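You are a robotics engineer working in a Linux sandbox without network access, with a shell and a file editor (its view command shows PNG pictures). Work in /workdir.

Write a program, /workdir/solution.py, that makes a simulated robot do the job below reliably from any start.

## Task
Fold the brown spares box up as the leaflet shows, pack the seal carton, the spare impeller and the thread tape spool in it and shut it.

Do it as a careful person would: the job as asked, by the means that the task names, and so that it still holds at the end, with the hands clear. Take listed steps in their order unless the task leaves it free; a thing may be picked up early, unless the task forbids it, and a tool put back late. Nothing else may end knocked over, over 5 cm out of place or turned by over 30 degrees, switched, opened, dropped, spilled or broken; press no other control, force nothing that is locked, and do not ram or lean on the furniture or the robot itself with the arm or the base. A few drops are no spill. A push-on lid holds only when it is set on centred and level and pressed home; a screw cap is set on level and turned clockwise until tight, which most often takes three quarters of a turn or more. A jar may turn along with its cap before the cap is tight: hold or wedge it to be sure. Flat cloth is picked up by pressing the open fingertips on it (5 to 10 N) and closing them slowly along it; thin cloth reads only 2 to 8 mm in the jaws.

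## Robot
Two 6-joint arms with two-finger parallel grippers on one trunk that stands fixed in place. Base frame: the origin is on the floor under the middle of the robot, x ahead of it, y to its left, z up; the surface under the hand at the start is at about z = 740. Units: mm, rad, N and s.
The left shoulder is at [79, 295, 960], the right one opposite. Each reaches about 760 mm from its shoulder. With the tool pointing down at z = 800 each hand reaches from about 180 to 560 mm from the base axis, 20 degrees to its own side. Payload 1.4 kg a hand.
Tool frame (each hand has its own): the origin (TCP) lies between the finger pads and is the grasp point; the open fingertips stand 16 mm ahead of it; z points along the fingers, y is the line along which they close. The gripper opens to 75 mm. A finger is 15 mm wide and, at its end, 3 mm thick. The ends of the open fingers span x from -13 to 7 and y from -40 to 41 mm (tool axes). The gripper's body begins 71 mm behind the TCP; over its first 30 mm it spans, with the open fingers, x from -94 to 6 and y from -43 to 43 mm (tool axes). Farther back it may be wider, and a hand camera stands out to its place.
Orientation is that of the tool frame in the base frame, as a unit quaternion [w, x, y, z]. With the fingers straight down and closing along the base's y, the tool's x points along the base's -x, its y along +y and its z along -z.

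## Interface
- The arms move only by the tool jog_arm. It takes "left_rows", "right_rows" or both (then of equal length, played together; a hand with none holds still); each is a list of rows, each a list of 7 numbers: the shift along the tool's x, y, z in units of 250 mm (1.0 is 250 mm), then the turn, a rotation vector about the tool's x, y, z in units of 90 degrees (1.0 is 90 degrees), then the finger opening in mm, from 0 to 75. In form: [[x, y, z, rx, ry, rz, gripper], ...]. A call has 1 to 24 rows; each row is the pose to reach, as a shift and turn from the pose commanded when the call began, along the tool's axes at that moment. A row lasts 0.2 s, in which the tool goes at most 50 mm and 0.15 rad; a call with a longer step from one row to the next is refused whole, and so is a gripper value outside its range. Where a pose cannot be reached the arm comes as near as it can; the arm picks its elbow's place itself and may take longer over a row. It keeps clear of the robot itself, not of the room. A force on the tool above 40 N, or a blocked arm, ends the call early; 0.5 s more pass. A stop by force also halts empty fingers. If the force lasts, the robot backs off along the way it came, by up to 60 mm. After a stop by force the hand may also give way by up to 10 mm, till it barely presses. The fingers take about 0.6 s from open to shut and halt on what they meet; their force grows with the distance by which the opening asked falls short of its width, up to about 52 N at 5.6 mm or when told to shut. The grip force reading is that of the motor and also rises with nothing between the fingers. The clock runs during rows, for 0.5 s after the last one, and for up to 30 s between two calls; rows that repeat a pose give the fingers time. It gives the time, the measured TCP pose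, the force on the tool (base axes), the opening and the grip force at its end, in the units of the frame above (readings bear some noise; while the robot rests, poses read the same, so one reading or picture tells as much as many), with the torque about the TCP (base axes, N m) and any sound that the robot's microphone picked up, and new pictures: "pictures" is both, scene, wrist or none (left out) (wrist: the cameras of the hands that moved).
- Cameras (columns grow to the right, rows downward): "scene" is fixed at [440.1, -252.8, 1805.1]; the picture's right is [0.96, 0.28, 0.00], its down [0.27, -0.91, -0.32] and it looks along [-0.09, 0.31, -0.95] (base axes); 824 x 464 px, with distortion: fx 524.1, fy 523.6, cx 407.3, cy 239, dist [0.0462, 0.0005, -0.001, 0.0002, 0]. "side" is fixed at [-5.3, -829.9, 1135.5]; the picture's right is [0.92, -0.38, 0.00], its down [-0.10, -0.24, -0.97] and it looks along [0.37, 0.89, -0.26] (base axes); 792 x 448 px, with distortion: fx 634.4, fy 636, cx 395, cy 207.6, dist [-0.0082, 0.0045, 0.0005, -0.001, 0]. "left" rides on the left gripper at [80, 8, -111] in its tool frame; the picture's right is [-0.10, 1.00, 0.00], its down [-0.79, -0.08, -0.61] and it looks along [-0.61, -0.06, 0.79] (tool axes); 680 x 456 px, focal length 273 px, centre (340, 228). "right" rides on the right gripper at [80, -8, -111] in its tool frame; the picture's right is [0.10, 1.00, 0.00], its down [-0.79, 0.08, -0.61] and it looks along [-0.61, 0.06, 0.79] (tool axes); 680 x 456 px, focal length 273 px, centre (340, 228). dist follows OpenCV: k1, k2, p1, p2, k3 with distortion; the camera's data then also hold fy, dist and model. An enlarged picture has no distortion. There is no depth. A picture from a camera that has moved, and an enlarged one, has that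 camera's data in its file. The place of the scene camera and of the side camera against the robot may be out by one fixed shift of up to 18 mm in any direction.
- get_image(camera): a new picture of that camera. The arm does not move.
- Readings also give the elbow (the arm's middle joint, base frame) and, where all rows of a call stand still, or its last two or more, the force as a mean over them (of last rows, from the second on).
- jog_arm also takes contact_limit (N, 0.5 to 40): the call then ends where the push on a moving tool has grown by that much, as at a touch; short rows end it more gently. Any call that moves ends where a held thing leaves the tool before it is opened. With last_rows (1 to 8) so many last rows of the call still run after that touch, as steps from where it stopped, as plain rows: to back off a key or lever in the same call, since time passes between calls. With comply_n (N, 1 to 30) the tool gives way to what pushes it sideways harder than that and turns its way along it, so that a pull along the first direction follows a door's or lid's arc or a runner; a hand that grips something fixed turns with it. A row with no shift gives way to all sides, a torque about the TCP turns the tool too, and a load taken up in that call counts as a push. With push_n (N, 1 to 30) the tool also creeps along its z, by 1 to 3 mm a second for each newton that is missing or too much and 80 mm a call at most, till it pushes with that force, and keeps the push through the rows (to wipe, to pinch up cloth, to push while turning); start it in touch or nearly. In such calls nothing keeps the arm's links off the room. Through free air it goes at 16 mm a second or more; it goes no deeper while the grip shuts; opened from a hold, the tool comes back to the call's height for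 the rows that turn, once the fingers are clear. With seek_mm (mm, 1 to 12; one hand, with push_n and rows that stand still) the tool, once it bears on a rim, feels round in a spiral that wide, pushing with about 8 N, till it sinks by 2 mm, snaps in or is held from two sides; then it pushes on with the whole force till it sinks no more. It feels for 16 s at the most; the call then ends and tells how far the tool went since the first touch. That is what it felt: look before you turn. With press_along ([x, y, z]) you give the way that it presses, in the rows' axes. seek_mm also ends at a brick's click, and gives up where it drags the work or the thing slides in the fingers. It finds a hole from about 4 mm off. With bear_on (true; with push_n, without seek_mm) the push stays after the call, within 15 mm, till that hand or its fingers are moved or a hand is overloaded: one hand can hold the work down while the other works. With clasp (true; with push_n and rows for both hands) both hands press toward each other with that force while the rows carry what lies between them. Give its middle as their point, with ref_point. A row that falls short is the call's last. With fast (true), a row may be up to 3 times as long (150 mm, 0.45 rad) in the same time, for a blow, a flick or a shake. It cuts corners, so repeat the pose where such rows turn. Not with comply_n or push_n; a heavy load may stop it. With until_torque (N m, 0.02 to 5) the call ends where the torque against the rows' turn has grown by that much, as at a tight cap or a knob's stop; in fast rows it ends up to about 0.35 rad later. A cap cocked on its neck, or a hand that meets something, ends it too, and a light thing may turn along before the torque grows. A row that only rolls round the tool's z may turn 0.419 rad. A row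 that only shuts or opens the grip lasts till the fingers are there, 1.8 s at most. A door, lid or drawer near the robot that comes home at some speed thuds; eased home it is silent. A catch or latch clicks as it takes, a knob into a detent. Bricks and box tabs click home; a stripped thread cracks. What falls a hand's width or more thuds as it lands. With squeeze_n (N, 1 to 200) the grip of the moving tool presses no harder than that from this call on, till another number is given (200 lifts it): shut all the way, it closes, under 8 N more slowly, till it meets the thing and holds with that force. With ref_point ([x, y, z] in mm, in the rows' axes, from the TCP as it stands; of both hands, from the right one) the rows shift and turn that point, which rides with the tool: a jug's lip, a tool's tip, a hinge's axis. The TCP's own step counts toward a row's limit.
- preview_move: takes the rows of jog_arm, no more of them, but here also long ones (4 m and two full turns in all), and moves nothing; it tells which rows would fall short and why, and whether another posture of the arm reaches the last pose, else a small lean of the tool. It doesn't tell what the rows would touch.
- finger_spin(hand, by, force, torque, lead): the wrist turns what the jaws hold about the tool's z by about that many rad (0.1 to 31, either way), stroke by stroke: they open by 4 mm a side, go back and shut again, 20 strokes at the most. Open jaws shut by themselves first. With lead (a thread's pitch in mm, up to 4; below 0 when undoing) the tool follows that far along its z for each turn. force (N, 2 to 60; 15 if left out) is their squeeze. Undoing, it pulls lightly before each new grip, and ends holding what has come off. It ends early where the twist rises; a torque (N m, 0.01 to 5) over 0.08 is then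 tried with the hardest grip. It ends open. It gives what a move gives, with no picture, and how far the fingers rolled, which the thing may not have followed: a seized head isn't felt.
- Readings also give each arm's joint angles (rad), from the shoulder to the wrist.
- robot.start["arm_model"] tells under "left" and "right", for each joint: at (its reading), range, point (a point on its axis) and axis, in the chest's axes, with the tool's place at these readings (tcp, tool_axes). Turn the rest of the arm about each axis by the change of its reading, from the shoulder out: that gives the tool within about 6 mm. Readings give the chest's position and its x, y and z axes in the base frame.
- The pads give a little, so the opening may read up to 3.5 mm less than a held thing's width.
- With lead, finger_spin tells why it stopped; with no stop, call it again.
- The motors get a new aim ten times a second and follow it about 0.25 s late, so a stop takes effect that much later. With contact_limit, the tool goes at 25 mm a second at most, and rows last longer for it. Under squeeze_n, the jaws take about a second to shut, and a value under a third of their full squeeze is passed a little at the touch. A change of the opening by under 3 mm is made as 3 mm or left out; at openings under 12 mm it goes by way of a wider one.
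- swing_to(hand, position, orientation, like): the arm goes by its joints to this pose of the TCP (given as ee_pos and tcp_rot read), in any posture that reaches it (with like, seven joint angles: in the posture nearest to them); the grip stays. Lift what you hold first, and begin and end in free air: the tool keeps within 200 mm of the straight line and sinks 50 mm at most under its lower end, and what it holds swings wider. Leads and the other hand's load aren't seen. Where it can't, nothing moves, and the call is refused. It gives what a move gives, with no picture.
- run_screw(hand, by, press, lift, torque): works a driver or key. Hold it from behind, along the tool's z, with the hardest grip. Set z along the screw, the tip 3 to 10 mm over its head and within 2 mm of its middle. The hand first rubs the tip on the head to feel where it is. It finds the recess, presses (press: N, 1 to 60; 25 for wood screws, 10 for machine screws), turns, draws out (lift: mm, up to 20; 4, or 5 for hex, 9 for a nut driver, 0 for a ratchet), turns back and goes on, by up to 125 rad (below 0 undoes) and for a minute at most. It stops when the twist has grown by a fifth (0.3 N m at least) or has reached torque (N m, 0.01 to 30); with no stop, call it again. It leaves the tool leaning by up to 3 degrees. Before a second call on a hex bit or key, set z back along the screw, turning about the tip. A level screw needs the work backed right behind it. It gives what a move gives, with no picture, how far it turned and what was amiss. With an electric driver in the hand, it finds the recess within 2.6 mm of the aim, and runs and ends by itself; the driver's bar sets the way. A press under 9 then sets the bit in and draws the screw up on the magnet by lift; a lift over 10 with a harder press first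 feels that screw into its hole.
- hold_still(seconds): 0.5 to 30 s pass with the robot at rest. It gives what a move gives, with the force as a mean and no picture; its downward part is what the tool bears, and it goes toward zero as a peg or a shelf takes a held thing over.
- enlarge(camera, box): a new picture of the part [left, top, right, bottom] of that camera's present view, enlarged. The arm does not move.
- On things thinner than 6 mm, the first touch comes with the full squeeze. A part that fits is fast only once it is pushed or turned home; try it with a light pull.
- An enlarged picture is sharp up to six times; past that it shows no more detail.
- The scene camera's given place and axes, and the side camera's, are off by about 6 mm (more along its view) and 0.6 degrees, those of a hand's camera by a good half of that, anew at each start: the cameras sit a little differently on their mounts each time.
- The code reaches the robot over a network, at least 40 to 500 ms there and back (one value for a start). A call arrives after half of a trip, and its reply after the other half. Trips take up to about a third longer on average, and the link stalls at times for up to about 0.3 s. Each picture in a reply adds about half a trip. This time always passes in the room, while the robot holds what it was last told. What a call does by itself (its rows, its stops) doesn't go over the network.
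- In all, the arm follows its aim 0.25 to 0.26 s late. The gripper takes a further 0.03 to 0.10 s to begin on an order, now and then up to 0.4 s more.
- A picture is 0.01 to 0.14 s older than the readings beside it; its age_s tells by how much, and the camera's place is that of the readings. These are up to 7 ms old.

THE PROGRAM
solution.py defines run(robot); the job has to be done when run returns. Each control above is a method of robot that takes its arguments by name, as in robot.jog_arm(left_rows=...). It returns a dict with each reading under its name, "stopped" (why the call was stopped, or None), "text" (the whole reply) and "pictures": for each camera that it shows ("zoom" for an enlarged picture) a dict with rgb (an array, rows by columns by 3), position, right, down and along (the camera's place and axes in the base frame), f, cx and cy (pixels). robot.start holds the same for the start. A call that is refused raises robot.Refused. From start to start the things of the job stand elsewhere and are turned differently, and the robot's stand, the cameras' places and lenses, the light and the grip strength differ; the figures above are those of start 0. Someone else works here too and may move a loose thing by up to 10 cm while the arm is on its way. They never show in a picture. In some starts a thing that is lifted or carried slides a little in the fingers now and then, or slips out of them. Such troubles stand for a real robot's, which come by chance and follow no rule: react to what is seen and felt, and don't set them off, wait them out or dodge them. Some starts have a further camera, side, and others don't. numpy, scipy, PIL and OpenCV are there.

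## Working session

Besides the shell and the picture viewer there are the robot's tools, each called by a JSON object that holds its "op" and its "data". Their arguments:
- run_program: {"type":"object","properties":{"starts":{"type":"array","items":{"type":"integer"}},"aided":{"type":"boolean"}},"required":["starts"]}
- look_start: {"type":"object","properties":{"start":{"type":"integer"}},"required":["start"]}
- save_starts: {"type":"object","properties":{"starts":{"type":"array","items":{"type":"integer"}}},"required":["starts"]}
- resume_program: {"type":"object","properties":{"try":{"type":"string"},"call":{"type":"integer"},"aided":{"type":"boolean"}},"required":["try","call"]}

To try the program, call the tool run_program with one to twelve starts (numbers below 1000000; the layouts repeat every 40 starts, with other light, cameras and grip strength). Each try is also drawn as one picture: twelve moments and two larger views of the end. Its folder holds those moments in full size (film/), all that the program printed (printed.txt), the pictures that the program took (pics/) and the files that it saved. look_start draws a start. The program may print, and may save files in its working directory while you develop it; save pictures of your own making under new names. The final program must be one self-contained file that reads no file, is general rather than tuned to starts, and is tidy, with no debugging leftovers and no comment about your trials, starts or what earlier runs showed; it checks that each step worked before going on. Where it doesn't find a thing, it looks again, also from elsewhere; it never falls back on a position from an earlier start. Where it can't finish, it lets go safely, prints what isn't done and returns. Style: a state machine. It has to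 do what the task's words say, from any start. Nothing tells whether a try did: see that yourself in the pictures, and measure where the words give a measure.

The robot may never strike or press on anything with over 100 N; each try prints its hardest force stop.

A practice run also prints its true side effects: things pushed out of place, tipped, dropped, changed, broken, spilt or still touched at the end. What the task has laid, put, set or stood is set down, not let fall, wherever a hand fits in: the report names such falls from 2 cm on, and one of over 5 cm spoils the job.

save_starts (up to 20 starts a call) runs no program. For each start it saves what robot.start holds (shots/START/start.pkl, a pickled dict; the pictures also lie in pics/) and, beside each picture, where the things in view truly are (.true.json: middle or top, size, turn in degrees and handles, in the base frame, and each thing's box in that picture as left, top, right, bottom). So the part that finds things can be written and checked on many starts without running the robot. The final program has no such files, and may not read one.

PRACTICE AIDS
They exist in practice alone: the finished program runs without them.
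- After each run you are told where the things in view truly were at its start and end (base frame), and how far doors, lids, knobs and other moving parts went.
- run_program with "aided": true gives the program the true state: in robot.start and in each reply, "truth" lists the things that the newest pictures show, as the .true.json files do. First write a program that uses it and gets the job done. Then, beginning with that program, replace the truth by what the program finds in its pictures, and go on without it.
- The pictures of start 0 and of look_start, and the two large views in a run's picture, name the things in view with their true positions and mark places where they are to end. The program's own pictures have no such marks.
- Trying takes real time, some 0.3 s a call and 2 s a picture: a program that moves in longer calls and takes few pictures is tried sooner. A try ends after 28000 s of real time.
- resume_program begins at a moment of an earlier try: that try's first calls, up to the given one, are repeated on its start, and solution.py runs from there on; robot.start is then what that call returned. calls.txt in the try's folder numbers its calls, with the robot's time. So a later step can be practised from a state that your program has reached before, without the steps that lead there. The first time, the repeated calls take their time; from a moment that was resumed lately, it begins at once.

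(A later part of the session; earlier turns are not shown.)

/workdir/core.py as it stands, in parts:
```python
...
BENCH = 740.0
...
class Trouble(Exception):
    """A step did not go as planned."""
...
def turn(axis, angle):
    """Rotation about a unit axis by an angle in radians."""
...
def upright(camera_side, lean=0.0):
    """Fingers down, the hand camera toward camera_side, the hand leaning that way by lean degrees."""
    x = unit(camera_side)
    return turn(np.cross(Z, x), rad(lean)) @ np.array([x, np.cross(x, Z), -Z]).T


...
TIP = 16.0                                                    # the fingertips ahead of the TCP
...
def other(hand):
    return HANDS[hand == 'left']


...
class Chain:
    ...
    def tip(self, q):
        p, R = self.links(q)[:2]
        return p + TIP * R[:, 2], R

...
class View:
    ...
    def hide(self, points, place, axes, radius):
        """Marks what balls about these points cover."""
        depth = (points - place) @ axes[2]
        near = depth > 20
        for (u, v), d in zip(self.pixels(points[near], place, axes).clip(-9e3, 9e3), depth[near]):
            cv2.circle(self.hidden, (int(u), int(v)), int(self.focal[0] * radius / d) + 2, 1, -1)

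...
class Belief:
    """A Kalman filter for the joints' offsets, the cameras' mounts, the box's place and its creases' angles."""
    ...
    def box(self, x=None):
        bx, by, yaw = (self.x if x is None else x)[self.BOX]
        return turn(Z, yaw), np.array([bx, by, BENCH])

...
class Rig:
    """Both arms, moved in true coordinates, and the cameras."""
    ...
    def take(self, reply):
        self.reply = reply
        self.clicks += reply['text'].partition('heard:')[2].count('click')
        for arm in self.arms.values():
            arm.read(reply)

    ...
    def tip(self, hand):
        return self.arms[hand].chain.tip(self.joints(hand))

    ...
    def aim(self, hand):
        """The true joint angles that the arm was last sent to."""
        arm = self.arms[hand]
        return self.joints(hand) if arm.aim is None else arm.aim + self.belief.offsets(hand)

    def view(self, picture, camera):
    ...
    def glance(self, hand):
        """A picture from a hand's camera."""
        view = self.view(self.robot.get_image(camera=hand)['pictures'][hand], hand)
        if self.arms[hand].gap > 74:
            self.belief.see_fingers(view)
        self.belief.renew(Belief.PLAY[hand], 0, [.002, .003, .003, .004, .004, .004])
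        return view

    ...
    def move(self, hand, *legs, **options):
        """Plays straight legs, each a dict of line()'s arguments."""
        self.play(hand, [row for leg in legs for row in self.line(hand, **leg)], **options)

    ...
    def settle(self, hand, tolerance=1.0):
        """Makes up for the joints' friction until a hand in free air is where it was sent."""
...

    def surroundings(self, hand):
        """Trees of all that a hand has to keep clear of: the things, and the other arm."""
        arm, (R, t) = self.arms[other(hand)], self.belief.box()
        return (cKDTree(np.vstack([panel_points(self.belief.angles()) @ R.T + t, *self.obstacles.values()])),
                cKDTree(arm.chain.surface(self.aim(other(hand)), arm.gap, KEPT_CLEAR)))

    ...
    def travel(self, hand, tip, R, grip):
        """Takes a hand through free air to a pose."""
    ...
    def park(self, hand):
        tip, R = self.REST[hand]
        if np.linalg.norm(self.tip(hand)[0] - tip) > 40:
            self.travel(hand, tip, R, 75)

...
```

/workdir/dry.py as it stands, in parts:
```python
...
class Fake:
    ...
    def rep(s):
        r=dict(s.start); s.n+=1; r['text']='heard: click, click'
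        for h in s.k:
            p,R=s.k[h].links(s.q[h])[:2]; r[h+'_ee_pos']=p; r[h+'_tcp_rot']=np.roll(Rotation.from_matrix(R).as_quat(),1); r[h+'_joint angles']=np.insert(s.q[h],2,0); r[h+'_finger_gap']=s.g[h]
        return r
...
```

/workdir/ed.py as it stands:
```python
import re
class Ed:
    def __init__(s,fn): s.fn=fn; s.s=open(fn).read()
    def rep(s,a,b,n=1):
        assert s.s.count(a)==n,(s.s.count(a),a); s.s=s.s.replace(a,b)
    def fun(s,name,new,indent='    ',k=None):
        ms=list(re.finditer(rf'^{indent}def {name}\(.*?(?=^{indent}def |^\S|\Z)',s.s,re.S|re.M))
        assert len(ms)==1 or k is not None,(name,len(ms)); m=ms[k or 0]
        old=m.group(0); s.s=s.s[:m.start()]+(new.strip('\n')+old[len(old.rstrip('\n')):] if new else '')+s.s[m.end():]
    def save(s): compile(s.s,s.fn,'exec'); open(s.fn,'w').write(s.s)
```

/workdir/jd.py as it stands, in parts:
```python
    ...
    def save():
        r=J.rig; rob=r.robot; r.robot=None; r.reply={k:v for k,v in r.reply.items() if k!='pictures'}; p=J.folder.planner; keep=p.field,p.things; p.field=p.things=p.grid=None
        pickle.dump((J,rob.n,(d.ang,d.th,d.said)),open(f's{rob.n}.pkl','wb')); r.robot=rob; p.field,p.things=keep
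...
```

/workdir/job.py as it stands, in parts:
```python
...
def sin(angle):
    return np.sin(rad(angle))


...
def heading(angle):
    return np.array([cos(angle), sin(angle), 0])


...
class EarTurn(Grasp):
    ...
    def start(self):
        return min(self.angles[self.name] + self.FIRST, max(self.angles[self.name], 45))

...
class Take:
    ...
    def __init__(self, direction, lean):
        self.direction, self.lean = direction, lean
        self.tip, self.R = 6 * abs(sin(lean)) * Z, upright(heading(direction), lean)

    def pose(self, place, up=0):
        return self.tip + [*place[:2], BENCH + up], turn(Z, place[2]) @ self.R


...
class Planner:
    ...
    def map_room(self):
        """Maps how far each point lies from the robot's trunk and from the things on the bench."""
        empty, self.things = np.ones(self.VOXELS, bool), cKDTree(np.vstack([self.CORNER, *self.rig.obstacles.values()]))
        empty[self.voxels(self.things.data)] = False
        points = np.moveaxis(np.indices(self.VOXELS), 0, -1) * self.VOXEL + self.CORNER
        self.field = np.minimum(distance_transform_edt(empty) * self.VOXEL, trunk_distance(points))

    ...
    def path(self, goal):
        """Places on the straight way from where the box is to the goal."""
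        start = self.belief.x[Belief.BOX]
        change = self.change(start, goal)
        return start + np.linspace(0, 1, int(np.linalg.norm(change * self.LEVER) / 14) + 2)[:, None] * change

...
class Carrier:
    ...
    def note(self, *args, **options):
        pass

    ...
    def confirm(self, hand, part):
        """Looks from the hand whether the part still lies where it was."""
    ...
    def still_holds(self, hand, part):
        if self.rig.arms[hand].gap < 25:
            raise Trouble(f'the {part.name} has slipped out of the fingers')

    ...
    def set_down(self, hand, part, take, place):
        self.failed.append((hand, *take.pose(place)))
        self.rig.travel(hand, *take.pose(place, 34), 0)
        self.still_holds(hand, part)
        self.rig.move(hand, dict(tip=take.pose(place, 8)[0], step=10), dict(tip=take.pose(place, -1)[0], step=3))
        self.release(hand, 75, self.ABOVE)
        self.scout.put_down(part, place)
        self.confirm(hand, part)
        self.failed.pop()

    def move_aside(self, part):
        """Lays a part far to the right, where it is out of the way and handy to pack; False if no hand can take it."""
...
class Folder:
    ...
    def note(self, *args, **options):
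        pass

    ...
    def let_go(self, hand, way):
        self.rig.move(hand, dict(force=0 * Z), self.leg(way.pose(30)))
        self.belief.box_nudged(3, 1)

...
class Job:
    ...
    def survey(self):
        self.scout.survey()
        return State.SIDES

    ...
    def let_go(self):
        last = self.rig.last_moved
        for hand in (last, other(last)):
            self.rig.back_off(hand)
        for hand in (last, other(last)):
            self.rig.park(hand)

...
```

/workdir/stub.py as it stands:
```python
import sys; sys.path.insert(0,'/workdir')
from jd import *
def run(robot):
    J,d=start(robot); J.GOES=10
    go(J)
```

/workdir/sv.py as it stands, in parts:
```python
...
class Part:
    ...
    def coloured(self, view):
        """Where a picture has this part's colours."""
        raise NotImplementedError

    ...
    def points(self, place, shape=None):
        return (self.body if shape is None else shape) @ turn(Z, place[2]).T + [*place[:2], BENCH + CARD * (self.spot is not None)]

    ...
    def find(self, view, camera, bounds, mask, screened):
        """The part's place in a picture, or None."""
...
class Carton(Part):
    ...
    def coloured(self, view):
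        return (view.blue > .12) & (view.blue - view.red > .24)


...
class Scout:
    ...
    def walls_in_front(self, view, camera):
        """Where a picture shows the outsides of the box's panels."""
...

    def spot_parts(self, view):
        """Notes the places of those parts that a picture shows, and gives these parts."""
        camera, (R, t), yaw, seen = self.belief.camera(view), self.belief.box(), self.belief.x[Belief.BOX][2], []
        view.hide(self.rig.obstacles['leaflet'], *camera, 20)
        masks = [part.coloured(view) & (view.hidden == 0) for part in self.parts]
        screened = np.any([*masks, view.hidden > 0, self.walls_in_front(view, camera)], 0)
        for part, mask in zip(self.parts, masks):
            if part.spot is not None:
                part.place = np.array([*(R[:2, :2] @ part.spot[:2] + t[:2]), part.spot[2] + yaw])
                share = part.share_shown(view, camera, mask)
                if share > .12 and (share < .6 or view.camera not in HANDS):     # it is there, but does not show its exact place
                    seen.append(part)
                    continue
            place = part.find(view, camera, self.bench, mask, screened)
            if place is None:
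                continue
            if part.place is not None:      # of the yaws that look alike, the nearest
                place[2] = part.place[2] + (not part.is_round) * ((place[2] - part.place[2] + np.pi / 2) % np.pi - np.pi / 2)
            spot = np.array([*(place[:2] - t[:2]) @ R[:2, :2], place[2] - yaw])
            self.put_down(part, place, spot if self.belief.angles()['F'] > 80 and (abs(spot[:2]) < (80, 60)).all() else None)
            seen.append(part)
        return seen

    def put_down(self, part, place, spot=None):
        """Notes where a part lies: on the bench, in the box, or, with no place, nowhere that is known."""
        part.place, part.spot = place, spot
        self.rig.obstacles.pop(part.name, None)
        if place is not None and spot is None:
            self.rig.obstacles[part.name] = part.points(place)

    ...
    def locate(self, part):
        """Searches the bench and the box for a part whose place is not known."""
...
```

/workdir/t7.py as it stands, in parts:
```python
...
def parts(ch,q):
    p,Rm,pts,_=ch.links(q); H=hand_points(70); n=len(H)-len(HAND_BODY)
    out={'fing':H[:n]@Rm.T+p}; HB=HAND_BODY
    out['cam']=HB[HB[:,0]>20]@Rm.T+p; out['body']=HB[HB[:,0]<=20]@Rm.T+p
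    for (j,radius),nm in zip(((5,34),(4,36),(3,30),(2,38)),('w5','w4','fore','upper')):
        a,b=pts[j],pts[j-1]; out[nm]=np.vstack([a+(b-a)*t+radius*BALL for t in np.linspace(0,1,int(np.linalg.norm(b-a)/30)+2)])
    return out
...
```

```bash
cd /workdir && cp job.py job_16.py && cp core.py core_16.py && cp sv.py sv_16.py
python - <<'EOF'
from ed import Ed
e=Ed('core.py')
e.rep('''    def surroundings(self, hand):''','''    def touch_down(self, hand):
        """Lowers a hand in steps until the bench bears it."""
        arm, heights = self.arms[hand], [np.inf, self.tip(hand)[0][2]]
        for _ in range(9):
            self.shift(hand, -4 * Z)
            heights.append(self.tip(hand)[0][2])
            if heights[-3] - heights[-1] < 2.5 or heights[-2] - heights[-1] < 1.5 and arm.felt[2] > 3:
                break

    def shift(self, hand, *moves):
        """Moves a hand slowly on from where it was last sent."""
        tips = self.arms[hand].chain.tip(self.aim(hand))[0] + np.cumsum(moves, 0)
        self.move(hand, *(dict(tip=tip, step=3) for tip in tips), dict())

    def surroundings(self, hand):''')
e.save()
e=Ed('sv.py')
e.rep('''    def spot_parts(self, view):
        """Notes the places of those parts that a picture shows, and gives these parts."""
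        camera, (R, t), yaw, seen = self.belief.camera(view), self.belief.box(), self.belief.x[Belief.BOX][2], []
        view.hide(self.rig.obstacles['leaflet'], *camera, 20)
        masks = [part.coloured(view) & (view.hidden == 0) for part in self.parts]
        screened = np.any([*masks, view.hidden > 0, self.walls_in_front(view, camera)], 0)
''','''    def masks(self, view, camera):
        """Where a picture has each part's colours, and where a part might be behind something."""
        view.hide(self.rig.obstacles['leaflet'], *camera, 20)
        masks = [part.coloured(view) & (view.hidden == 0) for part in self.parts]
        return masks, np.any([*masks, view.hidden > 0, self.walls_in_front(view, camera)], 0)

    def sight(self, part, view, higher):
        """A part's place as seen by a camera that is higher than believed, or None."""
        place, axes = self.belief.camera(view)
        camera = place + higher * Z, axes
        masks, screened = self.masks(view, camera)
        return part.find(view, camera, self.bench, masks[self.parts.index(part)], screened)

    def spot_parts(self, view):
        """Notes the places of those parts that a picture shows, and gives these parts."""
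        camera, (R, t), yaw, seen = self.belief.camera(view), self.belief.box(), self.belief.x[Belief.BOX][2], []
        masks, screened = self.masks(view, camera)
''')
e.save()
e=Ed('job.py')
e.rep('''        self.tip, self.R = 6 * abs(sin(lean)) * Z, upright(heading(direction), lean)

    def pose(self, place, up=0):
        return self.tip + [*place[:2], BENCH + up], turn(Z, place[2]) @ self.R
''','''        self.tip = 6 * abs(sin(lean)) * Z - 8 * sin(lean) * heading(direction)      # their low corners by the part's middle
        self.R = upright(heading(direction), lean)

    def pose(self, place, up=0):
        return turn(Z, place[2]) @ self.tip + [*place[:2], BENCH + up], turn(Z, place[2]) @ self.R
''')
e.fun('pick','''    def straddle(self, hand, part, take):
        """Sets the open fingertips on the bench, on both sides of a part's middle."""
        rig, (tip, R) = self.rig, take.pose(part.place)
        rig.move(hand, dict(tip=tip + 35 * Z, R=R), dict(tip=tip + 5 * Z, step=8))
        rig.settle(hand, 2)
        rig.touch_down(hand)
        for _ in range(2):
            here = rig.tip(hand)[0]
            place = self.scout.sight(part, rig.glance(hand), tip[2] - here[2])
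            off = np.zeros(3) if place is None else (tip - here + place - part.place) * [1, 1, 0]
            self.note('  straddle', here - tip, place is not None, off @ R)
            if abs(off @ np.cross(R[:, 1], Z)) < 4 or np.linalg.norm(off) > 25:
                break
            rig.shift(hand, 10 * Z, off)
            rig.touch_down(hand)

    def pick(self, hand, part, take):
        rig, arm = self.rig, self.rig.arms[hand]
        rig.park(other(hand))
        self.failed.append((hand, *take.pose(part.place)))      # until it has worked
        rig.travel(hand, *take.pose(part.place, self.ABOVE), 75)
        self.confirm(hand, part)
        self.straddle(hand, part, take)
        rig.move(hand, dict(grip=0, rows=7), squeeze_n=rig.PART_SQUEEZE)
        place, (tip, R) = part.place, take.pose(part.place)
        self.note(' picked', part.name, place[:2], take.direction, take.lean, hand=hand, truth=True)
        self.scout.put_down(part, None)
        if not -9 < arm.gap - np.ptp(part.corners @ heading(take.direction + 90)) < 4:
            raise Trouble(f'the {part.name} is not between the fingers')
        arm.load = (part.points(place) - tip) @ R + TIP * Z
        rig.move(hand, dict(tip=tip + 34 * Z, step=10))
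        self.still_holds(hand, part)
        self.failed.pop()
''')
e.rep('''        self.rig.move(hand, dict(tip=take.pose(place, 8)[0], step=10), dict(tip=take.pose(place, -1)[0], step=3))
''','''        self.rig.move(hand, dict(tip=take.pose(place, 6)[0], step=8))
        self.rig.touch_down(hand)
''')
e.save()
EOF
cat > t_pick.py <<'EOF'
import sys; sys.path.insert(0,'/workdir')
from jd import *
import contextlib
def run(robot):
    J,d=start(robot,dump=False)
    with open('log.txt','w',buffering=1) as f,contextlib.redirect_stdout(f):
        J.scout.survey()
        C=J.folder.carrier; J.folder.planner.map_room(); rig=J.rig
        for part in J.scout.parts:
          for k in range(3):
            try: 
                J.scout.locate(part); print(part.name,part.place,C.move_aside(part)); break
            except Trouble as t: print('TROUBLE',t); J.let_go()
EOF
cp t_pick.py solution.py; sed -n 1,60p dry.py
```

```text
"""python dry.py layout [v]: whole job with a fake robot (no vision, no physics)"""
import sys,pickle,json,runpy,os,io,contextlib,glob,time
from jd import *
class Fake:
    class Refused(Exception): pass
    def __init__(s,n):
        s.start=pickle.load(open(f'/workdir/shots/{n}/start.pkl','rb')); s.start['stopped']=None; s.T={}
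        for fn in glob.glob(f'/workdir/shots/{n}/pics/*.true.json'): s.T.update({t['name']:t for t in json.load(open(fn))['things']})
        s.k={h:Chain(s.start,h) for h in HANDS}; s.q={h:s.k[h].q0.copy() for h in s.k}; s.cmd={h:s.k[h].links(s.q[h])[:2] for h in s.k}; s.g={h:75 for h in s.k}; s.n=0; s.least=8; s.sq=200
    def rep(s):
        r=dict(s.start); s.n+=1; r['text']='heard: click, click'
        for h in s.k:
            p,R=s.k[h].links(s.q[h])[:2]; r[h+'_ee_pos']=p; r[h+'_tcp_rot']=np.roll(Rotation.from_matrix(R).as_quat(),1); r[h+'_joint angles']=np.insert(s.q[h],2,0); r[h+'_finger_gap']=s.g[h]
        return r
    def jog_arm(s,**k):
        for h in s.k:
            p0,R0=s.cmd[h]; prev=np.zeros(7)
            for r in k.get(h+'_rows',[]):
                r=np.array(r)
                assert np.linalg.norm(r[:3]-prev[:3])*250<50 and np.linalg.norm(log_rot(exp_rot(r[3:6]*np.pi/2)@exp_rot(prev[3:6]*np.pi/2).T))<.15, ('step',h,r-prev)
                prev=r; s.cmd[h]=p,R=(p0+R0@r[:3]*250,R0@exp_rot(r[3:6]*np.pi/2)); q=s.k[h].solve(p+16*R[:,2],R,-.03)
                if q is None: raise Trouble(f'FAKE reach {h} {p}')
                s.q[h]=q; s.sq=k.get('squeeze_n',getattr(s,'sq',200)) if 1 else 0; s.g[h]=max(r[6],s.least)+12*(s.__dict__['sq']<9.5)
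        return s.rep()
    def __getattr__(s,n): return lambda **k: s.rep()
def patch(F,n):
    Rig.glance=Rig.overview=lambda *a:None; Belief.explain=lambda *a:1; Folder.has_card=lambda *a:True; Rig.settle=lambda *a:None
    def survey(s):
        r=s.rig; b=F.T['brown spares box']; r.belief.x[Belief.BOX]=[*b['centre'][:2],rad(b['yaw'])]
        v=r.view(F.start['pictures']['scene'],'scene')
        for h in HANDS: r.park(h)
        s.map_bench(v); e,L=pickle.load(open('/workdir/state/env.pkl','rb'))[n]; s.bench[:,0]=e,e+620
        for p in s.parts: t=F.T[p.name]; s.put_down(p,np.array([*t['centre'][:2],rad(t['yaw']-90)]))
        for h in HANDS: list(islice(s.box_views(h),1)) or print('no viewpoint',h); r.park(h)
    Scout.survey=survey
    def spot(s,view):
        for p in s.parts:
            if p.spot is not None: p.place=np.zeros(3)
            if p.place is None and hasattr(p,'pulled'): s.put_down(p,p.pulled); del p.pulled
        return s.parts
    Scout.spot_parts=spot
    pick,rel,pull=getattr(Carrier,'_o',None) or (Carrier.pick,Carrier.release,Carrier.pull); Carrier._o=pick,rel,pull
    def p2(s,h,part,take): F.least=np.ptp(part.corners@heading(take.direction+90)); pick(s,h,part,take)
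    def r2(s,*a): F.least=8; rel(s,*a)
    def u2(s,part): part.pulled=part.place+80*unit([*(60,-300)-part.place[:2],0]); pull(s,part)
    Carrier.pick,Carrier.release,Carrier.pull=p2,r2,u2
def one(n,verbose=False):
    F=Fake(n); patch(F,n); f=io.StringIO(); t=time.time(); log=[]
    J,d=start(F,aided=False); J.GOES=8
    def note(*a,**k):
        if a[0]=='plan': log.append(a[2][0].split()[-1][:4]+'.'+a[1][0])
        if a[0]=='slide': log.append(f'>{"S" if a[2][0]=="hold" else ""}({a[3][0]:.0f},{a[3][1]:.0f},{a[4]%360:.0f})')
        if a[0] in('aside',' pulled'): log.append(a[0].strip().upper())
        print(*a)
    Folder.note=Carrier.note=staticmethod(note); STOP[0]=lambda J:J.state is State.RECOVER
    with contextlib.redirect_stdout(sys.stdout if verbose else f): go(J)
    return f"{n} {' '.join(log)} {[l for l in f.getvalue().splitlines() if l.startswith(('While','Not','no '))]} {F.n}c {time.time()-t:.0f}s"
if __name__=='__main__':
    if 'v' in sys.argv: print(one(int(sys.argv[1]),True))
    else:
```

```bash
cd /workdir && sed -i 's/Rig.settle=lambda \*a:None/Rig.settle=Rig.touch_down=Scout.sight=lambda *a:None/' dry.py
```

```text
(no output)
```

{"op": "run_program", "data": {"starts": [35,36,39,22,27], "aided": true}}

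```text
start 35: the program ran to its end; ended at 153 s after 95 calls; force stops 0; side effects: none; picture: runs/097_start35/film.png
truly, at the start (base frame, mm): brown spares box middle [484.0, 274.0, 741.0], turned 49.0 degrees; seal carton middle [416.0, -35.0, 752.0], turned -28.0 degrees; brown spares box inside top [483.0, 275.0, 743.0], turned 49.0 degrees; spare impeller middle [607.0, -60.0, 751.0], turned -7.0 degrees; thread tape spool middle [617.0, 40.0, 749.0], turned 120.0 degrees; brown spares box left back ear middle [339.0, 250.0, 741.0], turned to 0.0 degrees (shut 90.0, open 0.0); brown spares box left side middle [409.0, 188.0, 741.0], turned to -0.0 degrees (shut 90.0, open 0.0); brown spares box left lid wing middle [277.0, 320.0, 741.0], turned to 0.0 degrees (shut 90.0, open 0.0); brown spares box left front ear middle [478.0, 127.0, 741.0], turned to -0.0 degrees (shut 90.0, open 0.0); brown spares box back wall middle [413.0, 336.0, 741.0], turned to -0.0 degrees (shut 90.0, open 0.0); brown spares box lid middle [346.0, 395.0, 741.0], turned to -0.0 degrees (shut 90.0, open 0.0); brown spares box front wall middle [555.0, 212.0, 741.0], turned to -0.0 degrees (shut 90.0, open 0.0); brown spares box wall top middle [578.0, 192.0, 741.0], turned to -0.0 degrees (shut 90.0, open 0.0); brown spares box inner wall middle [601.0, 171.0, 741.0], turned to -0.0 degrees (shut 90.0, open 0.0); brown spares box lid flap middle [283.0, 451.0, 741.0], turned to -0.0 degrees (shut 90.0, open 0.0); brown spares box right back ear middle [490.0, 421.0, 741.0], turned to 0.0 degrees (shut 90.0, open 0.0)
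truly, at the end (base frame, mm): brown spares box middle [484.0, 274.0, 741.0], turned 49.0 degrees; seal carton middle [457.0, -259.0, 752.0], turned 4.0 degrees; brown spares box inside top [483.0, 275.0, 743.0], turned 49.0 degrees; spare impeller middle [333.0, -265.0, 751.0], turned 43.0 degrees; thread tape spool middle [584.0, -257.0, 749.0], turned 169.0 degrees; brown spares box lid flap middle [283.0, 451.0, 741.0], turned to -0.0 degrees (shut 90.0, open 0.0); brown spares box lid middle [346.0, 395.0, 741.0], turned to -0.0 degrees (shut 90.0, open 0.0); brown spares box left lid wing middle [277.0, 320.0, 741.0], turned to 0.0 degrees (shut 90.0, open 0.0); brown spares box right lid wing middle [412.0, 474.0, 741.0], turned to 0.0 degrees (shut 90.0, open 0.0); brown spares box back wall middle [413.0, 336.0, 741.0], turned to -0.0 degrees (shut 90.0, open 0.0); brown spares box left back ear middle [339.0, 250.0, 741.0], turned to 0.0 degrees (shut 90.0, open 0.0); brown spares box right back ear middle [490.0, 421.0, 741.0], turned to 0.0 degrees (shut 90.0, open 0.0); brown spares box left side middle [409.0, 188.0, 741.0], turned to -0.0 degrees (shut 90.0, open 0.0); brown spares box left front ear middle [478.0, 127.0, 741.0], turned to -0.0 degrees (shut 90.0, open 0.0); brown spares box right side middle [559.0, 360.0, 741.0], turned to -0.0 degrees (shut 90.0, open 0.0); brown spares box inner wall middle [601.0, 171.0, 741.0], turned to -0.0 degrees (shut 90.0, open 0.0)
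truly, parts that move: brown spares box left back ear turns from 90 (shut) to 0 (open) degrees: 0 at the start, 0 to 0 on the way, 0 at the end; brown spares box left side turns from 90 (shut) to 0 (open) degrees: -0 at the start, -0 to -0 on the way, -0 at the end; brown spares box left lid wing turns from 90 (shut) to 0 (open) degrees: 0 at the start, 0 to 0 on the way, 0 at the end; brown spares box left front ear turns from 90 (shut) to 0 (open) degrees: -0 at the start, -0 to -0 on the way, -0 at the end; brown spares box back wall turns from 90 (shut) to 0 (open) degrees: -0 at the start, -0 to -0 on the way, -0 at the end; brown spares box lid turns from 90 (shut) to 0 (open) degrees: -0 at the start, -0 to -0 on the way, -0 at the end; brown spares box front wall turns from 90 (shut) to 0 (open) degrees: -0 at the start, -0 to -0 on the way, -0 at the end; brown spares box wall top turns from 90 (shut) to 0 (open) degrees: -0 at the start, -0 to -0 on the way, -0 at the end

start 36: the program ran to its end; ended at 195 s after 95 calls; force stops 0; side effects: none; picture: runs/097_start36/film.png
truly, at the start (base frame, mm): brown spares box middle [487.0, 154.0, 741.0], turned 36.0 degrees; seal carton middle [619.0, -72.0, 752.0], turned 78.0 degrees; brown spares box inside top [486.0, 156.0, 743.0], turned 36.0 degrees; spare impeller middle [430.0, -107.0, 751.0], turned -66.0 degrees; thread tape spool middle [615.0, -207.0, 749.0], turned 60.0 degrees; brown spares box left back ear middle [340.0, 161.0, 741.0], turned to 0.0 degrees (shut 90.0, open 0.0); brown spares box left side middle [395.0, 87.0, 741.0], turned to 0.0 degrees (shut 90.0, open 0.0); brown spares box left lid wing middle [294.0, 244.0, 741.0], turned to 0.0 degrees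 (shut 90.0, open 0.0); brown spares box back wall middle [431.0, 230.0, 741.0], turned to -0.0 degrees (shut 90.0, open 0.0); brown spares box left front ear middle [450.0, 12.0, 741.0], turned to -0.0 degrees (shut 90.0, open 0.0); brown spares box lid middle [379.0, 302.0, 741.0], turned to -0.0 degrees (shut 90.0, open 0.0); brown spares box front wall middle [543.0, 78.0, 741.0], turned to -0.0 degrees (shut 90.0, open 0.0); brown spares box lid flap middle [329.0, 370.0, 741.0], turned to 0.0 degrees (shut 90.0, open 0.0); brown spares box wall top middle [561.0, 53.0, 741.0], turned to -0.0 degrees (shut 90.0, open 0.0); brown spares box right back ear middle [524.0, 296.0, 741.0], turned to 0.0 degrees (shut 90.0, open 0.0); brown spares box inner wall middle [579.0, 29.0, 741.0], turned to -0.0 degrees (shut 90.0, open 0.0)
truly, at the end (base frame, mm): brown spares box middle [487.0, 154.0, 741.0], turned 36.0 degrees; seal carton middle [550.0, -329.0, 752.0], turned 179.0 degrees; brown spares box inside top [486.0, 156.0, 743.0], turned 36.0 degrees; spare impeller middle [422.0, -309.0, 751.0], turned -113.0 degrees; thread tape spool middle [472.0, -210.0, 749.0], turned 103.0 degrees; brown spares box left front ear middle [450.0, 12.0, 741.0], turned to -0.0 degrees (shut 90.0, open 0.0); brown spares box lid flap middle [329.0, 370.0, 741.0], turned to 0.0 degrees (shut 90.0, open 0.0); brown spares box inner wall middle [579.0, 29.0, 741.0], turned to -0.0 degrees (shut 90.0, open 0.0); brown spares box wall top middle [561.0, 53.0, 741.0], turned to -0.0 degrees (shut 90.0, open 0.0); brown spares box front wall middle [543.0, 78.0, 741.0], turned to -0.0 degrees (shut 90.0, open 0.0); brown spares box lid middle [379.0, 302.0, 741.0], turned to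 -0.0 degrees (shut 90.0, open 0.0); brown spares box left side middle [395.0, 87.0, 741.0], turned to 0.0 degrees (shut 90.0, open 0.0); brown spares box left lid wing middle [294.0, 244.0, 741.0], turned to 0.0 degrees (shut 90.0, open 0.0); brown spares box right lid wing middle [459.0, 365.0, 741.0], turned to 0.0 degrees (shut 90.0, open 0.0); brown spares box back wall middle [431.0, 230.0, 741.0], turned to -0.0 degrees (shut 90.0, open 0.0); brown spares box left back ear middle [340.0, 161.0, 741.0], turned to 0.0 degrees (shut 90.0, open 0.0)
truly, parts that move: brown spares box left back ear turns from 90 (shut) to 0 (open) degrees: 0 at the start, 0 to 0 on the way, 0 at the end; brown spares box left side turns from 90 (shut) to 0 (open) degrees: 0 at the start, 0 to 0 on the way, 0 at the end; brown spares box left lid wing turns from 90 (shut) to 0 (open) degrees: 0 at the start, 0 to 0 on the way, 0 at the end; brown spares box back wall turns from 90 (shut) to 0 (open) degrees: -0 at the start, -0 to -0 on the way, -0 at the end; brown spares box left front ear turns from 90 (shut) to 0 (open) degrees: -0 at the start, -0 to -0 on the way, -0 at the end; brown spares box lid turns from 90 (shut) to 0 (open) degrees: -0 at the start, -0 to -0 on the way, -0 at the end; brown spares box front wall turns from 90 (shut) to 0 (open) degrees: -0 at the start, -0 to -0 on the way, -0 at the end; brown spares box lid flap turns from 90 (shut) to 0 (open) degrees: 0 at the start, 0 to 0 on the way, 0 at the end

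start 39: the program ran to its end; ended at 173 s after 95 calls; force stops 0; side effects: none; picture: runs/097_start39/film.png
truly, at the start (base frame, mm): brown spares box middle [456.0, 173.0, 741.0], turned 8.0 degrees; seal carton middle [354.0, -123.0, 752.0], turned 108.0 degrees; brown spares box inside top [456.0, 175.0, 743.0], turned 8.0 degrees; spare impeller middle [515.0, -71.0, 751.0], turned 11.0 degrees; thread tape spool middle [687.0, -180.0, 749.0], turned 145.0 degrees; brown spares box left back ear middle [330.0, 248.0, 741.0], turned to 0.0 degrees (shut 90.0, open 0.0); brown spares box left side middle [343.0, 157.0, 741.0], turned to -0.0 degrees (shut 90.0, open 0.0); brown spares box back wall middle [442.0, 266.0, 741.0], turned to -0.0 degrees (shut 90.0, open 0.0); brown spares box left lid wing middle [328.0, 343.0, 741.0], turned to 0.0 degrees (shut 90.0, open 0.0); brown spares box left front ear middle [356.0, 65.0, 741.0], turned to -0.0 degrees (shut 90.0, open 0.0); brown spares box lid middle [429.0, 354.0, 741.0], turned to -0.0 degrees (shut 90.0, open 0.0); brown spares box front wall middle [469.0, 80.0, 741.0], turned to -0.0 degrees (shut 90.0, open 0.0); brown spares box wall top middle [474.0, 49.0, 741.0], turned to -0.0 degrees (shut 90.0, open 0.0); brown spares box right back ear middle [555.0, 281.0, 741.0], turned to 0.0 degrees (shut 90.0, open 0.0); brown spares box right side middle [569.0, 190.0, 741.0], turned to -0.0 degrees (shut 90.0, open 0.0); brown spares box inner wall middle [478.0, 19.0, 741.0], turned to -0.0 degrees (shut 90.0, open 0.0)
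truly, at the end (base frame, mm): brown spares box middle [456.0, 173.0, 741.0], turned 8.0 degrees; seal carton middle [471.0, -321.0, 752.0], turned 177.0 degrees; brown spares box inside top [456.0, 175.0, 743.0], turned 8.0 degrees; spare impeller middle [370.0, -322.0, 751.0], turned 82.0 degrees; thread tape spool middle [596.0, -326.0, 749.0], turned -158.0 degrees; brown spares box left lid wing middle [328.0, 343.0, 741.0], turned to 0.0 degrees (shut 90.0, open 0.0); brown spares box lid flap middle [417.0, 438.0, 741.0], turned to -0.0 degrees (shut 90.0, open 0.0); brown spares box lid middle [429.0, 354.0, 741.0], turned to -0.0 degrees (shut 90.0, open 0.0); brown spares box left back ear middle [330.0, 248.0, 741.0], turned to 0.0 degrees (shut 90.0, open 0.0); brown spares box back wall middle [442.0, 266.0, 741.0], turned to -0.0 degrees (shut 90.0, open 0.0); brown spares box inner wall middle [478.0, 19.0, 741.0], turned to -0.0 degrees (shut 90.0, open 0.0); brown spares box right lid wing middle [530.0, 372.0, 741.0], turned to 0.0 degrees (shut 90.0, open 0.0); brown spares box left side middle [343.0, 157.0, 741.0], turned to -0.0 degrees (shut 90.0, open 0.0); brown spares box wall top middle [474.0, 49.0, 741.0], turned to -0.0 degrees (shut 90.0, open 0.0); brown spares box right back ear middle [555.0, 281.0, 741.0], turned to 0.0 degrees (shut 90.0, open 0.0); brown spares box right front ear middle [582.0, 98.0, 741.0], turned to -0.0 degrees (shut 90.0, open 0.0)
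truly, parts that move: brown spares box left back ear turns from 90 (shut) to 0 (open) degrees: 0 at the start, 0 to 0 on the way, 0 at the end; brown spares box left side turns from 90 (shut) to 0 (open) degrees: -0 at the start, -0 to -0 on the way, -0 at the end; brown spares box back wall turns from 90 (shut) to 0 (open) degrees: -0 at the start, -0 to -0 on the way, -0 at the end; brown spares box left lid wing turns from 90 (shut) to 0 (open) degrees: 0 at the start, 0 to 0 on the way, 0 at the end; brown spares box left front ear turns from 90 (shut) to 0 (open) degrees: -0 at the start, -0 to -0 on the way, -0 at the end; brown spares box lid turns from 90 (shut) to 0 (open) degrees: -0 at the start, -0 to -0 on the way, -0 at the end; brown spares box front wall turns from 90 (shut) to 0 (open) degrees: -0 at the start, -0 to -0 on the way, -0 at the end; brown spares box wall top turns from 90 (shut) to 0 (open) degrees: -0 at the start, -0 to -0 on the way, -0 at the end

start 22: the program ran to its end; ended at 148 s after 73 calls; force stops 0; side effects: none; picture: runs/097_start22/film.png
truly, at the start (base frame, mm): brown spares box middle [375.0, 21.0, 741.0], turned 53.0 degrees; seal carton middle [209.0, -237.0, 752.0], turned 107.0 degrees; brown spares box inside top [373.0, 22.0, 743.0], turned 53.0 degrees; spare impeller middle [352.0, -373.0, 751.0], turned -49.0 degrees; thread tape spool middle [541.0, -218.0, 749.0], turned 7.0 degrees; brown spares box left back ear middle [232.0, -16.0, 741.0], turned to 0.0 degrees (shut 90.0, open 0.0); brown spares box back wall middle [299.0, 77.0, 741.0], turned to -0.0 degrees (shut 90.0, open 0.0); brown spares box left side middle [306.0, -71.0, 741.0], turned to -0.0 degrees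 (shut 90.0, open 0.0); brown spares box left lid wing middle [164.0, 50.0, 741.0], turned to 0.0 degrees (shut 90.0, open 0.0); brown spares box lid middle [228.0, 130.0, 741.0], turned to -0.0 degrees (shut 90.0, open 0.0); brown spares box left front ear middle [381.0, -126.0, 741.0], turned to -0.0 degrees (shut 90.0, open 0.0); brown spares box front wall middle [450.0, -36.0, 741.0], turned to -0.0 degrees (shut 90.0, open 0.0); brown spares box right back ear middle [368.0, 167.0, 741.0], turned to 0.0 degrees (shut 90.0, open 0.0); brown spares box right side middle [443.0, 112.0, 741.0], turned to -0.0 degrees (shut 90.0, open 0.0); brown spares box right lid wing middle [286.0, 214.0, 741.0], turned to 0.0 degrees (shut 90.0, open 0.0); brown spares box wall top middle [475.0, -54.0, 741.0], turned to -0.0 degrees (shut 90.0, open 0.0)
truly, at the end (base frame, mm): brown spares box middle [375.0, 21.0, 741.0], turned 53.0 degrees; seal carton middle [414.0, -460.0, 752.0], turned 155.0 degrees; brown spares box inside top [373.0, 22.0, 743.0], turned 53.0 degrees; spare impeller middle [288.0, -461.0, 751.0], turned -128.0 degrees; thread tape spool middle [539.0, -466.0, 749.0], turned 126.0 degrees; brown spares box right lid wing middle [286.0, 214.0, 741.0], turned to 0.0 degrees (shut 90.0, open 0.0); brown spares box lid flap middle [160.0, 180.0, 741.0], turned to 0.0 degrees (shut 90.0, open 0.0); brown spares box right back ear middle [368.0, 167.0, 741.0], turned to 0.0 degrees (shut 90.0, open 0.0); brown spares box left front ear middle [381.0, -126.0, 741.0], turned to -0.0 degrees (shut 90.0, open 0.0); brown spares box lid middle [228.0, 130.0, 741.0], turned to -0.0 degrees (shut 90.0, open 0.0); brown spares box inner wall middle [499.0,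 -72.0, 741.0], turned to -0.0 degrees (shut 90.0, open 0.0); brown spares box wall top middle [475.0, -54.0, 741.0], turned to -0.0 degrees (shut 90.0, open 0.0); brown spares box back wall middle [299.0, 77.0, 741.0], turned to -0.0 degrees (shut 90.0, open 0.0); brown spares box right side middle [443.0, 112.0, 741.0], turned to -0.0 degrees (shut 90.0, open 0.0); brown spares box front wall middle [450.0, -36.0, 741.0], turned to -0.0 degrees (shut 90.0, open 0.0)
truly, parts that move: brown spares box left back ear turns from 90 (shut) to 0 (open) degrees: 0 at the start, 0 to 0 on the way, 0 at the end; brown spares box back wall turns from 90 (shut) to 0 (open) degrees: -0 at the start, -0 to -0 on the way, -0 at the end; brown spares box left side turns from 90 (shut) to 0 (open) degrees: -0 at the start, -0 to -0 on the way, -0 at the end; brown spares box left lid wing turns from 90 (shut) to 0 (open) degrees: 0 at the start, 0 to 0 on the way, 0 at the end; brown spares box lid turns from 90 (shut) to 0 (open) degrees: -0 at the start, -0 to -0 on the way, -0 at the end; brown spares box left front ear turns from 90 (shut) to 0 (open) degrees: -0 at the start, -0 to -0 on the way, -0 at the end; brown spares box front wall turns from 90 (shut) to 0 (open) degrees: -0 at the start, -0 to -0 on the way, -0 at the end; brown spares box right back ear turns from 90 (shut) to 0 (open) degrees: 0 at the start, 0 to 0 on the way, 0 at the end

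start 27: the program ran to its end; ended at 154 s after 88 calls; force stops 0; side effects: none; picture: runs/097_start27/film.png
truly, at the start (base frame, mm): brown spares box middle [356.0, 301.0, 741.0], turned -19.0 degrees; seal carton middle [328.0, -12.0, 752.0], turned 31.0 degrees; brown spares box inside top [357.0, 302.0, 743.0], turned -19.0 degrees; spare impeller middle [425.0, -43.0, 751.0], turned -162.0 degrees; thread tape spool middle [535.0, 109.0, 749.0], turned 55.0 degrees; brown spares box left side middle [248.0, 338.0, 741.0], turned to -0.0 degrees (shut 90.0, open 0.0); brown spares box left front ear middle [218.0, 251.0, 741.0], turned to -0.0 degrees (shut 90.0, open 0.0); brown spares box front wall middle [325.0, 212.0, 741.0], turned to -0.0 degrees (shut 90.0, open 0.0); brown spares box wall top middle [315.0, 182.0, 741.0], turned to -0.0 degrees (shut 90.0, open 0.0); brown spares box inner wall middle [305.0, 154.0, 741.0], turned to -0.0 degrees (shut 90.0, open 0.0); brown spares box left back ear middle [279.0, 425.0, 741.0], turned to 0.0 degrees (shut 90.0, open 0.0); brown spares box back wall middle [387.0, 390.0, 741.0], turned to -0.0 degrees (shut 90.0, open 0.0); brown spares box right side middle [464.0, 263.0, 741.0], turned to -0.0 degrees (shut 90.0, open 0.0); brown spares box right front ear middle [434.0, 176.0, 741.0], turned to -0.0 degrees (shut 90.0, open 0.0); brown spares box right back ear middle [494.0, 351.0, 741.0], turned to 0.0 degrees (shut 90.0, open 0.0); brown spares box left lid wing middle [321.0, 510.0, 741.0], turned to 0.0 degrees (shut 90.0, open 0.0)
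truly, at the end (base frame, mm): brown spares box middle [356.0, 301.0, 741.0], turned -19.0 degrees; seal carton middle [416.0, -258.0, 752.0], turned -174.0 degrees; brown spares box inside top [357.0, 302.0, 743.0], turned -19.0 degrees; spare impeller middle [293.0, -260.0, 751.0], turned -153.0 degrees; thread tape spool middle [547.0, -254.0, 749.0], turned 44.0 degrees; brown spares box left back ear middle [279.0, 425.0, 741.0], turned to 0.0 degrees (shut 90.0, open 0.0); brown spares box left lid wing middle [321.0, 510.0, 741.0], turned to 0.0 degrees (shut 90.0, open 0.0); brown spares box left side middle [248.0, 338.0, 741.0], turned to -0.0 degrees (shut 90.0, open 0.0); brown spares box back wall middle [387.0, 390.0, 741.0], turned to -0.0 degrees (shut 90.0, open 0.0); brown spares box lid middle [416.0, 474.0, 741.0], turned to -0.0 degrees (shut 90.0, open 0.0); brown spares box left front ear middle [218.0, 251.0, 741.0], turned to -0.0 degrees (shut 90.0, open 0.0); brown spares box lid flap middle [444.0, 554.0, 741.0], turned to -0.0 degrees (shut 90.0, open 0.0); brown spares box front wall middle [325.0, 212.0, 741.0], turned to -0.0 degrees (shut 90.0, open 0.0); brown spares box right back ear middle [494.0, 351.0, 741.0], turned to 0.0 degrees (shut 90.0, open 0.0); brown spares box right lid wing middle [514.0, 443.0, 741.0], turned to 0.0 degrees (shut 90.0, open 0.0); brown spares box wall top middle [315.0, 182.0, 741.0], turned to -0.0 degrees (shut 90.0, open 0.0)
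truly, parts that move: brown spares box left side turns from 90 (shut) to 0 (open) degrees: -0 at the start, -0 to -0 on the way, -0 at the end; brown spares box left front ear turns from 90 (shut) to 0 (open) degrees: -0 at the start, -0 to -0 on the way, -0 at the end; brown spares box front wall turns from 90 (shut) to 0 (open) degrees: -0 at the start, -0 to -0 on the way, -0 at the end; brown spares box wall top turns from 90 (shut) to 0 (open) degrees: -0 at the start, -0 to -0 on the way, -0 at the end; brown spares box inner wall turns from 90 (shut) to 0 (open) degrees: -0 at the start, -0 to -0 on the way, -0 at the end; brown spares box left back ear turns from 90 (shut) to 0 (open) degrees: 0 at the start, 0 to 0 on the way, 0 at the end; brown spares box back wall turns from 90 (shut) to 0 (open) degrees: -0 at the start, -0 to -0 on the way, -0 at the end; brown spares box right side turns from 90 (shut) to 0 (open) degrees: -0 at the start, -0 to -0 on the way, -0 at the end
```

```bash
cd /workdir; for s in 35 36 39 22 27; do echo "=== $s"; cut -c1-200 runs/097_start$s/log.txt; done
```

```text
=== 35
aside right spare impeller [ 322. -272.]
  straddle [ -0.4   1.2 -11.6] True [-1.  -1.7  0.7]
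 picked spare impeller [598.8 -77. ] 180 35 true [607.0, -59.0, 751.0] yaw -8.0 tilt 0 inbox [-167.6 -307.2   11. ] {} [484, 274] 49.0 [-180.2 -320.5   -7.5] F[-0.8  0.2  2.6] g50.5/16.2
spare impeller [608.5 -63.6   0. ] True
aside right seal carton [ 447. -272.]
  straddle [ 1.1 -0.9 -9.4] True [-3.4  1.6  0. ]
 picked seal carton [412.  -46.7] 180 0 true [415.0, -34.0, 752.0] yaw -28.0 tilt 0 inbox [-275.7 -146.6   12. ] {} [484, 274] 49.0 [-287.7 -152.1   -9.9] F[-0.4  0.2  4.6] g54.6/16.8
seal carton [401.5 -54.1   1.2] True
aside right thread tape spool [ 572. -272.]
  straddle [  1.3   1.  -10.5] True [-8.4  1.   8.1]
  straddle [ 13.9   2.5 -12. ] True [ 1.5  0.4 -1.4]
 picked thread tape spool [604.   20.4] 180 44 true [617.0, 40.0, 749.0] yaw 120.0 tilt 0 inbox [ -86.5 -249.2    9. ] {} [484, 274] 49.0 [ -95.  -265.6   -8.3] F[-0.3  0.1  1.3] g52.4/16.6
thread tape spool [608.8  14.1   0. ] True
=== 36
aside right spare impeller [ 422. -308.]
  straddle [-0.3 -0.8 -3.7] True [-2.   1.1  0. ]
 picked spare impeller [ 429.8 -104.1] 225 0 true [434.0, -111.0, 751.0] yaw -67.0 tilt 0 inbox [-204.1 -184.3   11. ] {} [487, 154] 36.0 [-203.3 -177.8   -4.4] F[ 0.  -0.8  5.1] g50.8/19.2
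spare impeller [ 433.4 -101.5    0. ] True
aside right seal carton [ 547. -308.]
  straddle [ 1.3 -1.1 -6.2] True [-6.1  1.9  5.9]
  straddle [13.2  1.  -5.3] True [ 2.8 -3.4 -2.7]
 picked seal carton [614.  -72.8] 180 44 true [619.0, -72.0, 752.0] yaw 78.0 tilt 0 inbox [ -31.9 -262.2   12. ] {} [487, 154] 36.0 [ -20.9 -271.1   -1.9] F[-2.3  0.8  1.9] g54.4/19.1
seal carton [620.3 -67.9  -0.2] True
aside right thread tape spool [ 472. -208.]
  straddle [-0.8 -1.9 -6.8] True [-2.9  3.5  1.4]
 picked thread tape spool [ 611.9 -209.2] 150 25 true [611.0, -215.0, 749.0] yaw 60.0 tilt 0 inbox [-122.9 -372.8    9. ] {} [487, 154] 36.0 [-121.  -374.2   -4.7] F[ 1.1 -0.   4.3] g52.9/17.3
thread tape spool [ 609.2 -209.2    0. ] True
=== 39
aside right spare impeller [ 358. -324.]
  straddle [-0.4 -2.  -8.3] True [ 2.1 -0.3  0. ]
 picked spare impeller [502.8 -73.4] 105 0 true [513.0, -72.0, 751.0] yaw 11.0 tilt 0 inbox [  31.4 -247.8   11. ] {} [456, 173] 8.0 [  18.7 -249.5   -8.1] F[-0.8  0.6  3.2] g50.9/16.2
spare impeller [504.6 -75.8   0. ] True
aside right seal carton [ 458. -324.]
TROUBLE the seal carton has been moved
aside right seal carton [ 458. -324.]
  straddle [-0.8 -0.4 -2. ] True [-0.9  1.9  0. ]
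 picked seal carton [ 360.8 -211.2] 180 0 true [377.0, -212.0, 752.0] yaw 107.0 tilt 0 inbox [-122.3 -368.2   12. ] {} [456, 173] 8.0 [-138.1 -368.8   -2.7] F[-0.8 -0.2  4.3] g54.7/16.2
seal carton [ 361.3 -209.8    0.3] True
aside right thread tape spool [ 583. -324.]
  straddle [-1.4  0.6 -8.3] True [-6.9  1.3  6.6]
  straddle [ 9.1 -0.9 -9.7] True [ 0.5  0.3 -0.5]
 picked thread tape spool [ 665.2 -181.8] 165 44 true [687.0, -178.0, 749.0] yaw 145.0 tilt 0 inbox [ 189.5 -376.2    9. ] {} [456, 173] 8.0 [ 186.  -382.7   -6. ] F[-2.  -0.   2.5] g52.8/17.4
thread tape spool [ 675.4 -185.6    0. ] True
=== 22
aside right spare impeller [ 290. -460.]
  straddle [-0.9  1.8  4.2] True [ 0.9 -2.3  0. ]
 picked spare impeller [ 354. -368.] 180 0 true [352.0, -370.0, 751.0] yaw -48.0 tilt 0 inbox [-327.4 -219.8   11. ] {} [375, 21] 53.0 [-323.7 -220.4    3.9] F[-0.3 -0.5  4.9] g50.7/16.1
spare impeller [ 348.4 -367.7    0. ] True
aside right seal carton [ 415. -460.]
  straddle [-0.7  0.6  6.1] True [-1.3 -4.  -0.6]
 picked seal carton [ 204.6 -234.2] 180 -25 true [208.0, -232.0, 752.0] yaw 106.0 tilt 0 inbox [-302.   -21.9   12. ] {} [375, 21] 53.0 [-307.7  -18.     8.5] F[-0.5 -0.9  6.3] g54.6/17.1
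seal carton [ 206.  -234.2    0.3] True
aside right thread tape spool [ 540. -460.]
  straddle [0.4 0.7 3.1] False [0. 0. 0.]
 picked thread tape spool [ 542.4 -215. ] 135 0 true [540.0, -219.0, 749.0] yaw 8.0 tilt 0 inbox [ -94.2 -281.2    9. ] {} [375, 21] 53.0 [ -92.2 -279.5    2.2] F[-2.3  3.3  3.2] g52.4/17.1
thread tape spool [ 536.  -214.2    0. ] True
=== 27
aside right spare impeller [ 290. -264.]
  straddle [ 0.2 -2.5 -7.5] True [-2.2  2.7  0. ]
 picked spare impeller [422.3 -49.5] 225 0 true [425.0, -43.0, 751.0] yaw -162.0 tilt 0 inbox [ 176.9 -304.    11. ] {} [356, 301] -19.0 [ 175.4 -313.3   -7.8] F[ 0.1 -0.5  4.2] g50.8/16.8
spare impeller [426.4 -39.1   0. ] True
aside right seal carton [ 415. -264.]
  straddle [-0.2 -0.5 -4.1] True [-1.5  0.6  0. ]
 picked seal carton [324.6 -12.7] 180 0 true [330.0, -11.0, 752.0] yaw 30.0 tilt 0 inbox [  76.6 -304.4   12. ] {} [356, 301] -19.0 [  73.2 -306.3   -4. ] F[-0.2 -0.7  3.3] g54.6/17.5
seal carton [329.  -20.9  -1. ] True
aside right thread tape spool [ 540. -264.]
  straddle [-0.1 -0.2 -7.8] True [-5.7  0.6  5.5]
  straddle [ 6.1 10.9 -7.1] True [ 5.6 -0.3 -5.4]
 picked thread tape spool [532.2  96.9] 240 44 true [537.0, 108.0, 749.0] yaw 55.0 tilt 0 inbox [ 234.4 -125.     9. ] {} [356, 301] -19.0 [ 236.2 -128.    -3.8] F[-1.9 -1.1  1.8] g52.8/16.6
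thread tape spool [534.9 112.6   0. ] True
```

```bash
cd /workdir && (python dry.py 19 21 > d1.txt 2>&1 & python dry.py 22 24 > d2.txt 2>&1; wait); cat d1.txt d2.txt | cut -c1-600; cp stub.py solution.py
```

```text
19 L.l >(440,100,22) L.l >(380,100,42) R.l RB.l >(400,120,12) LB.l I.l LF.r >(340,60,12) RF.r >(420,140,112) >(380,160,152) F.l >(400,160,152) LW.r >(400,200,172) flap.r >(560,140,132) RW.r >(400,200,42) RW.l >(440,220,22) shut.l ASIDE >(380,160,22) impe.r cart.r >(380,120,22) spoo.r >(420,200,22) shut.l [] 444c 57s
21 >S(340,80,343) R.r >(360,100,333) R.r >(400,80,53) L.l >(380,120,43) RB.l >(380,180,23) LB.l I.l LF.r >(320,140,353) RF.r >(340,100,33) F.r >(340,100,13) flap.l >(380,20,23) RW.l >(500,160,93) LW.l >(400,200,33) RW.l >(400,200,23) shut.l impe.l cart.r spoo.l shut.l [] 406c 52s
22 R.l >(360,120,43) >(380,160,63) L.l >(380,180,53) RB.l >(400,220,33) LB.l I.l >(380,200,33) LF.r >(300,120,3) RF.r >(320,80,23) F.r >(360,80,13) flap.l >(380,20,23) RW.l >(500,160,93) LW.l >(400,200,33) RW.l >(400,200,23) shut.l >(360,180,23) impe.r ASIDE >(380,160,23) cart.r >(380,120,23) spoo.r >(400,200,23) shut.l [] 428c 57s
24 L.l >(380,220,214) L.l >(320,200,264) R.l >(380,200,224) RB.r >(300,220,274) >(340,260,324) LB.l >(400,260,344) I.l >(400,200,24) LF.r >(400,320,134) RF.l >(400,340,184) F.l flap.l >(440,260,144) LW.r >(500,240,94) RW.l >(420,280,44) RW.l >(420,280,34) shut.l impe.l >(380,220,34) cart.r >(340,140,24) spoo.r >(360,260,24) shut.l [] 428c 59s
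```

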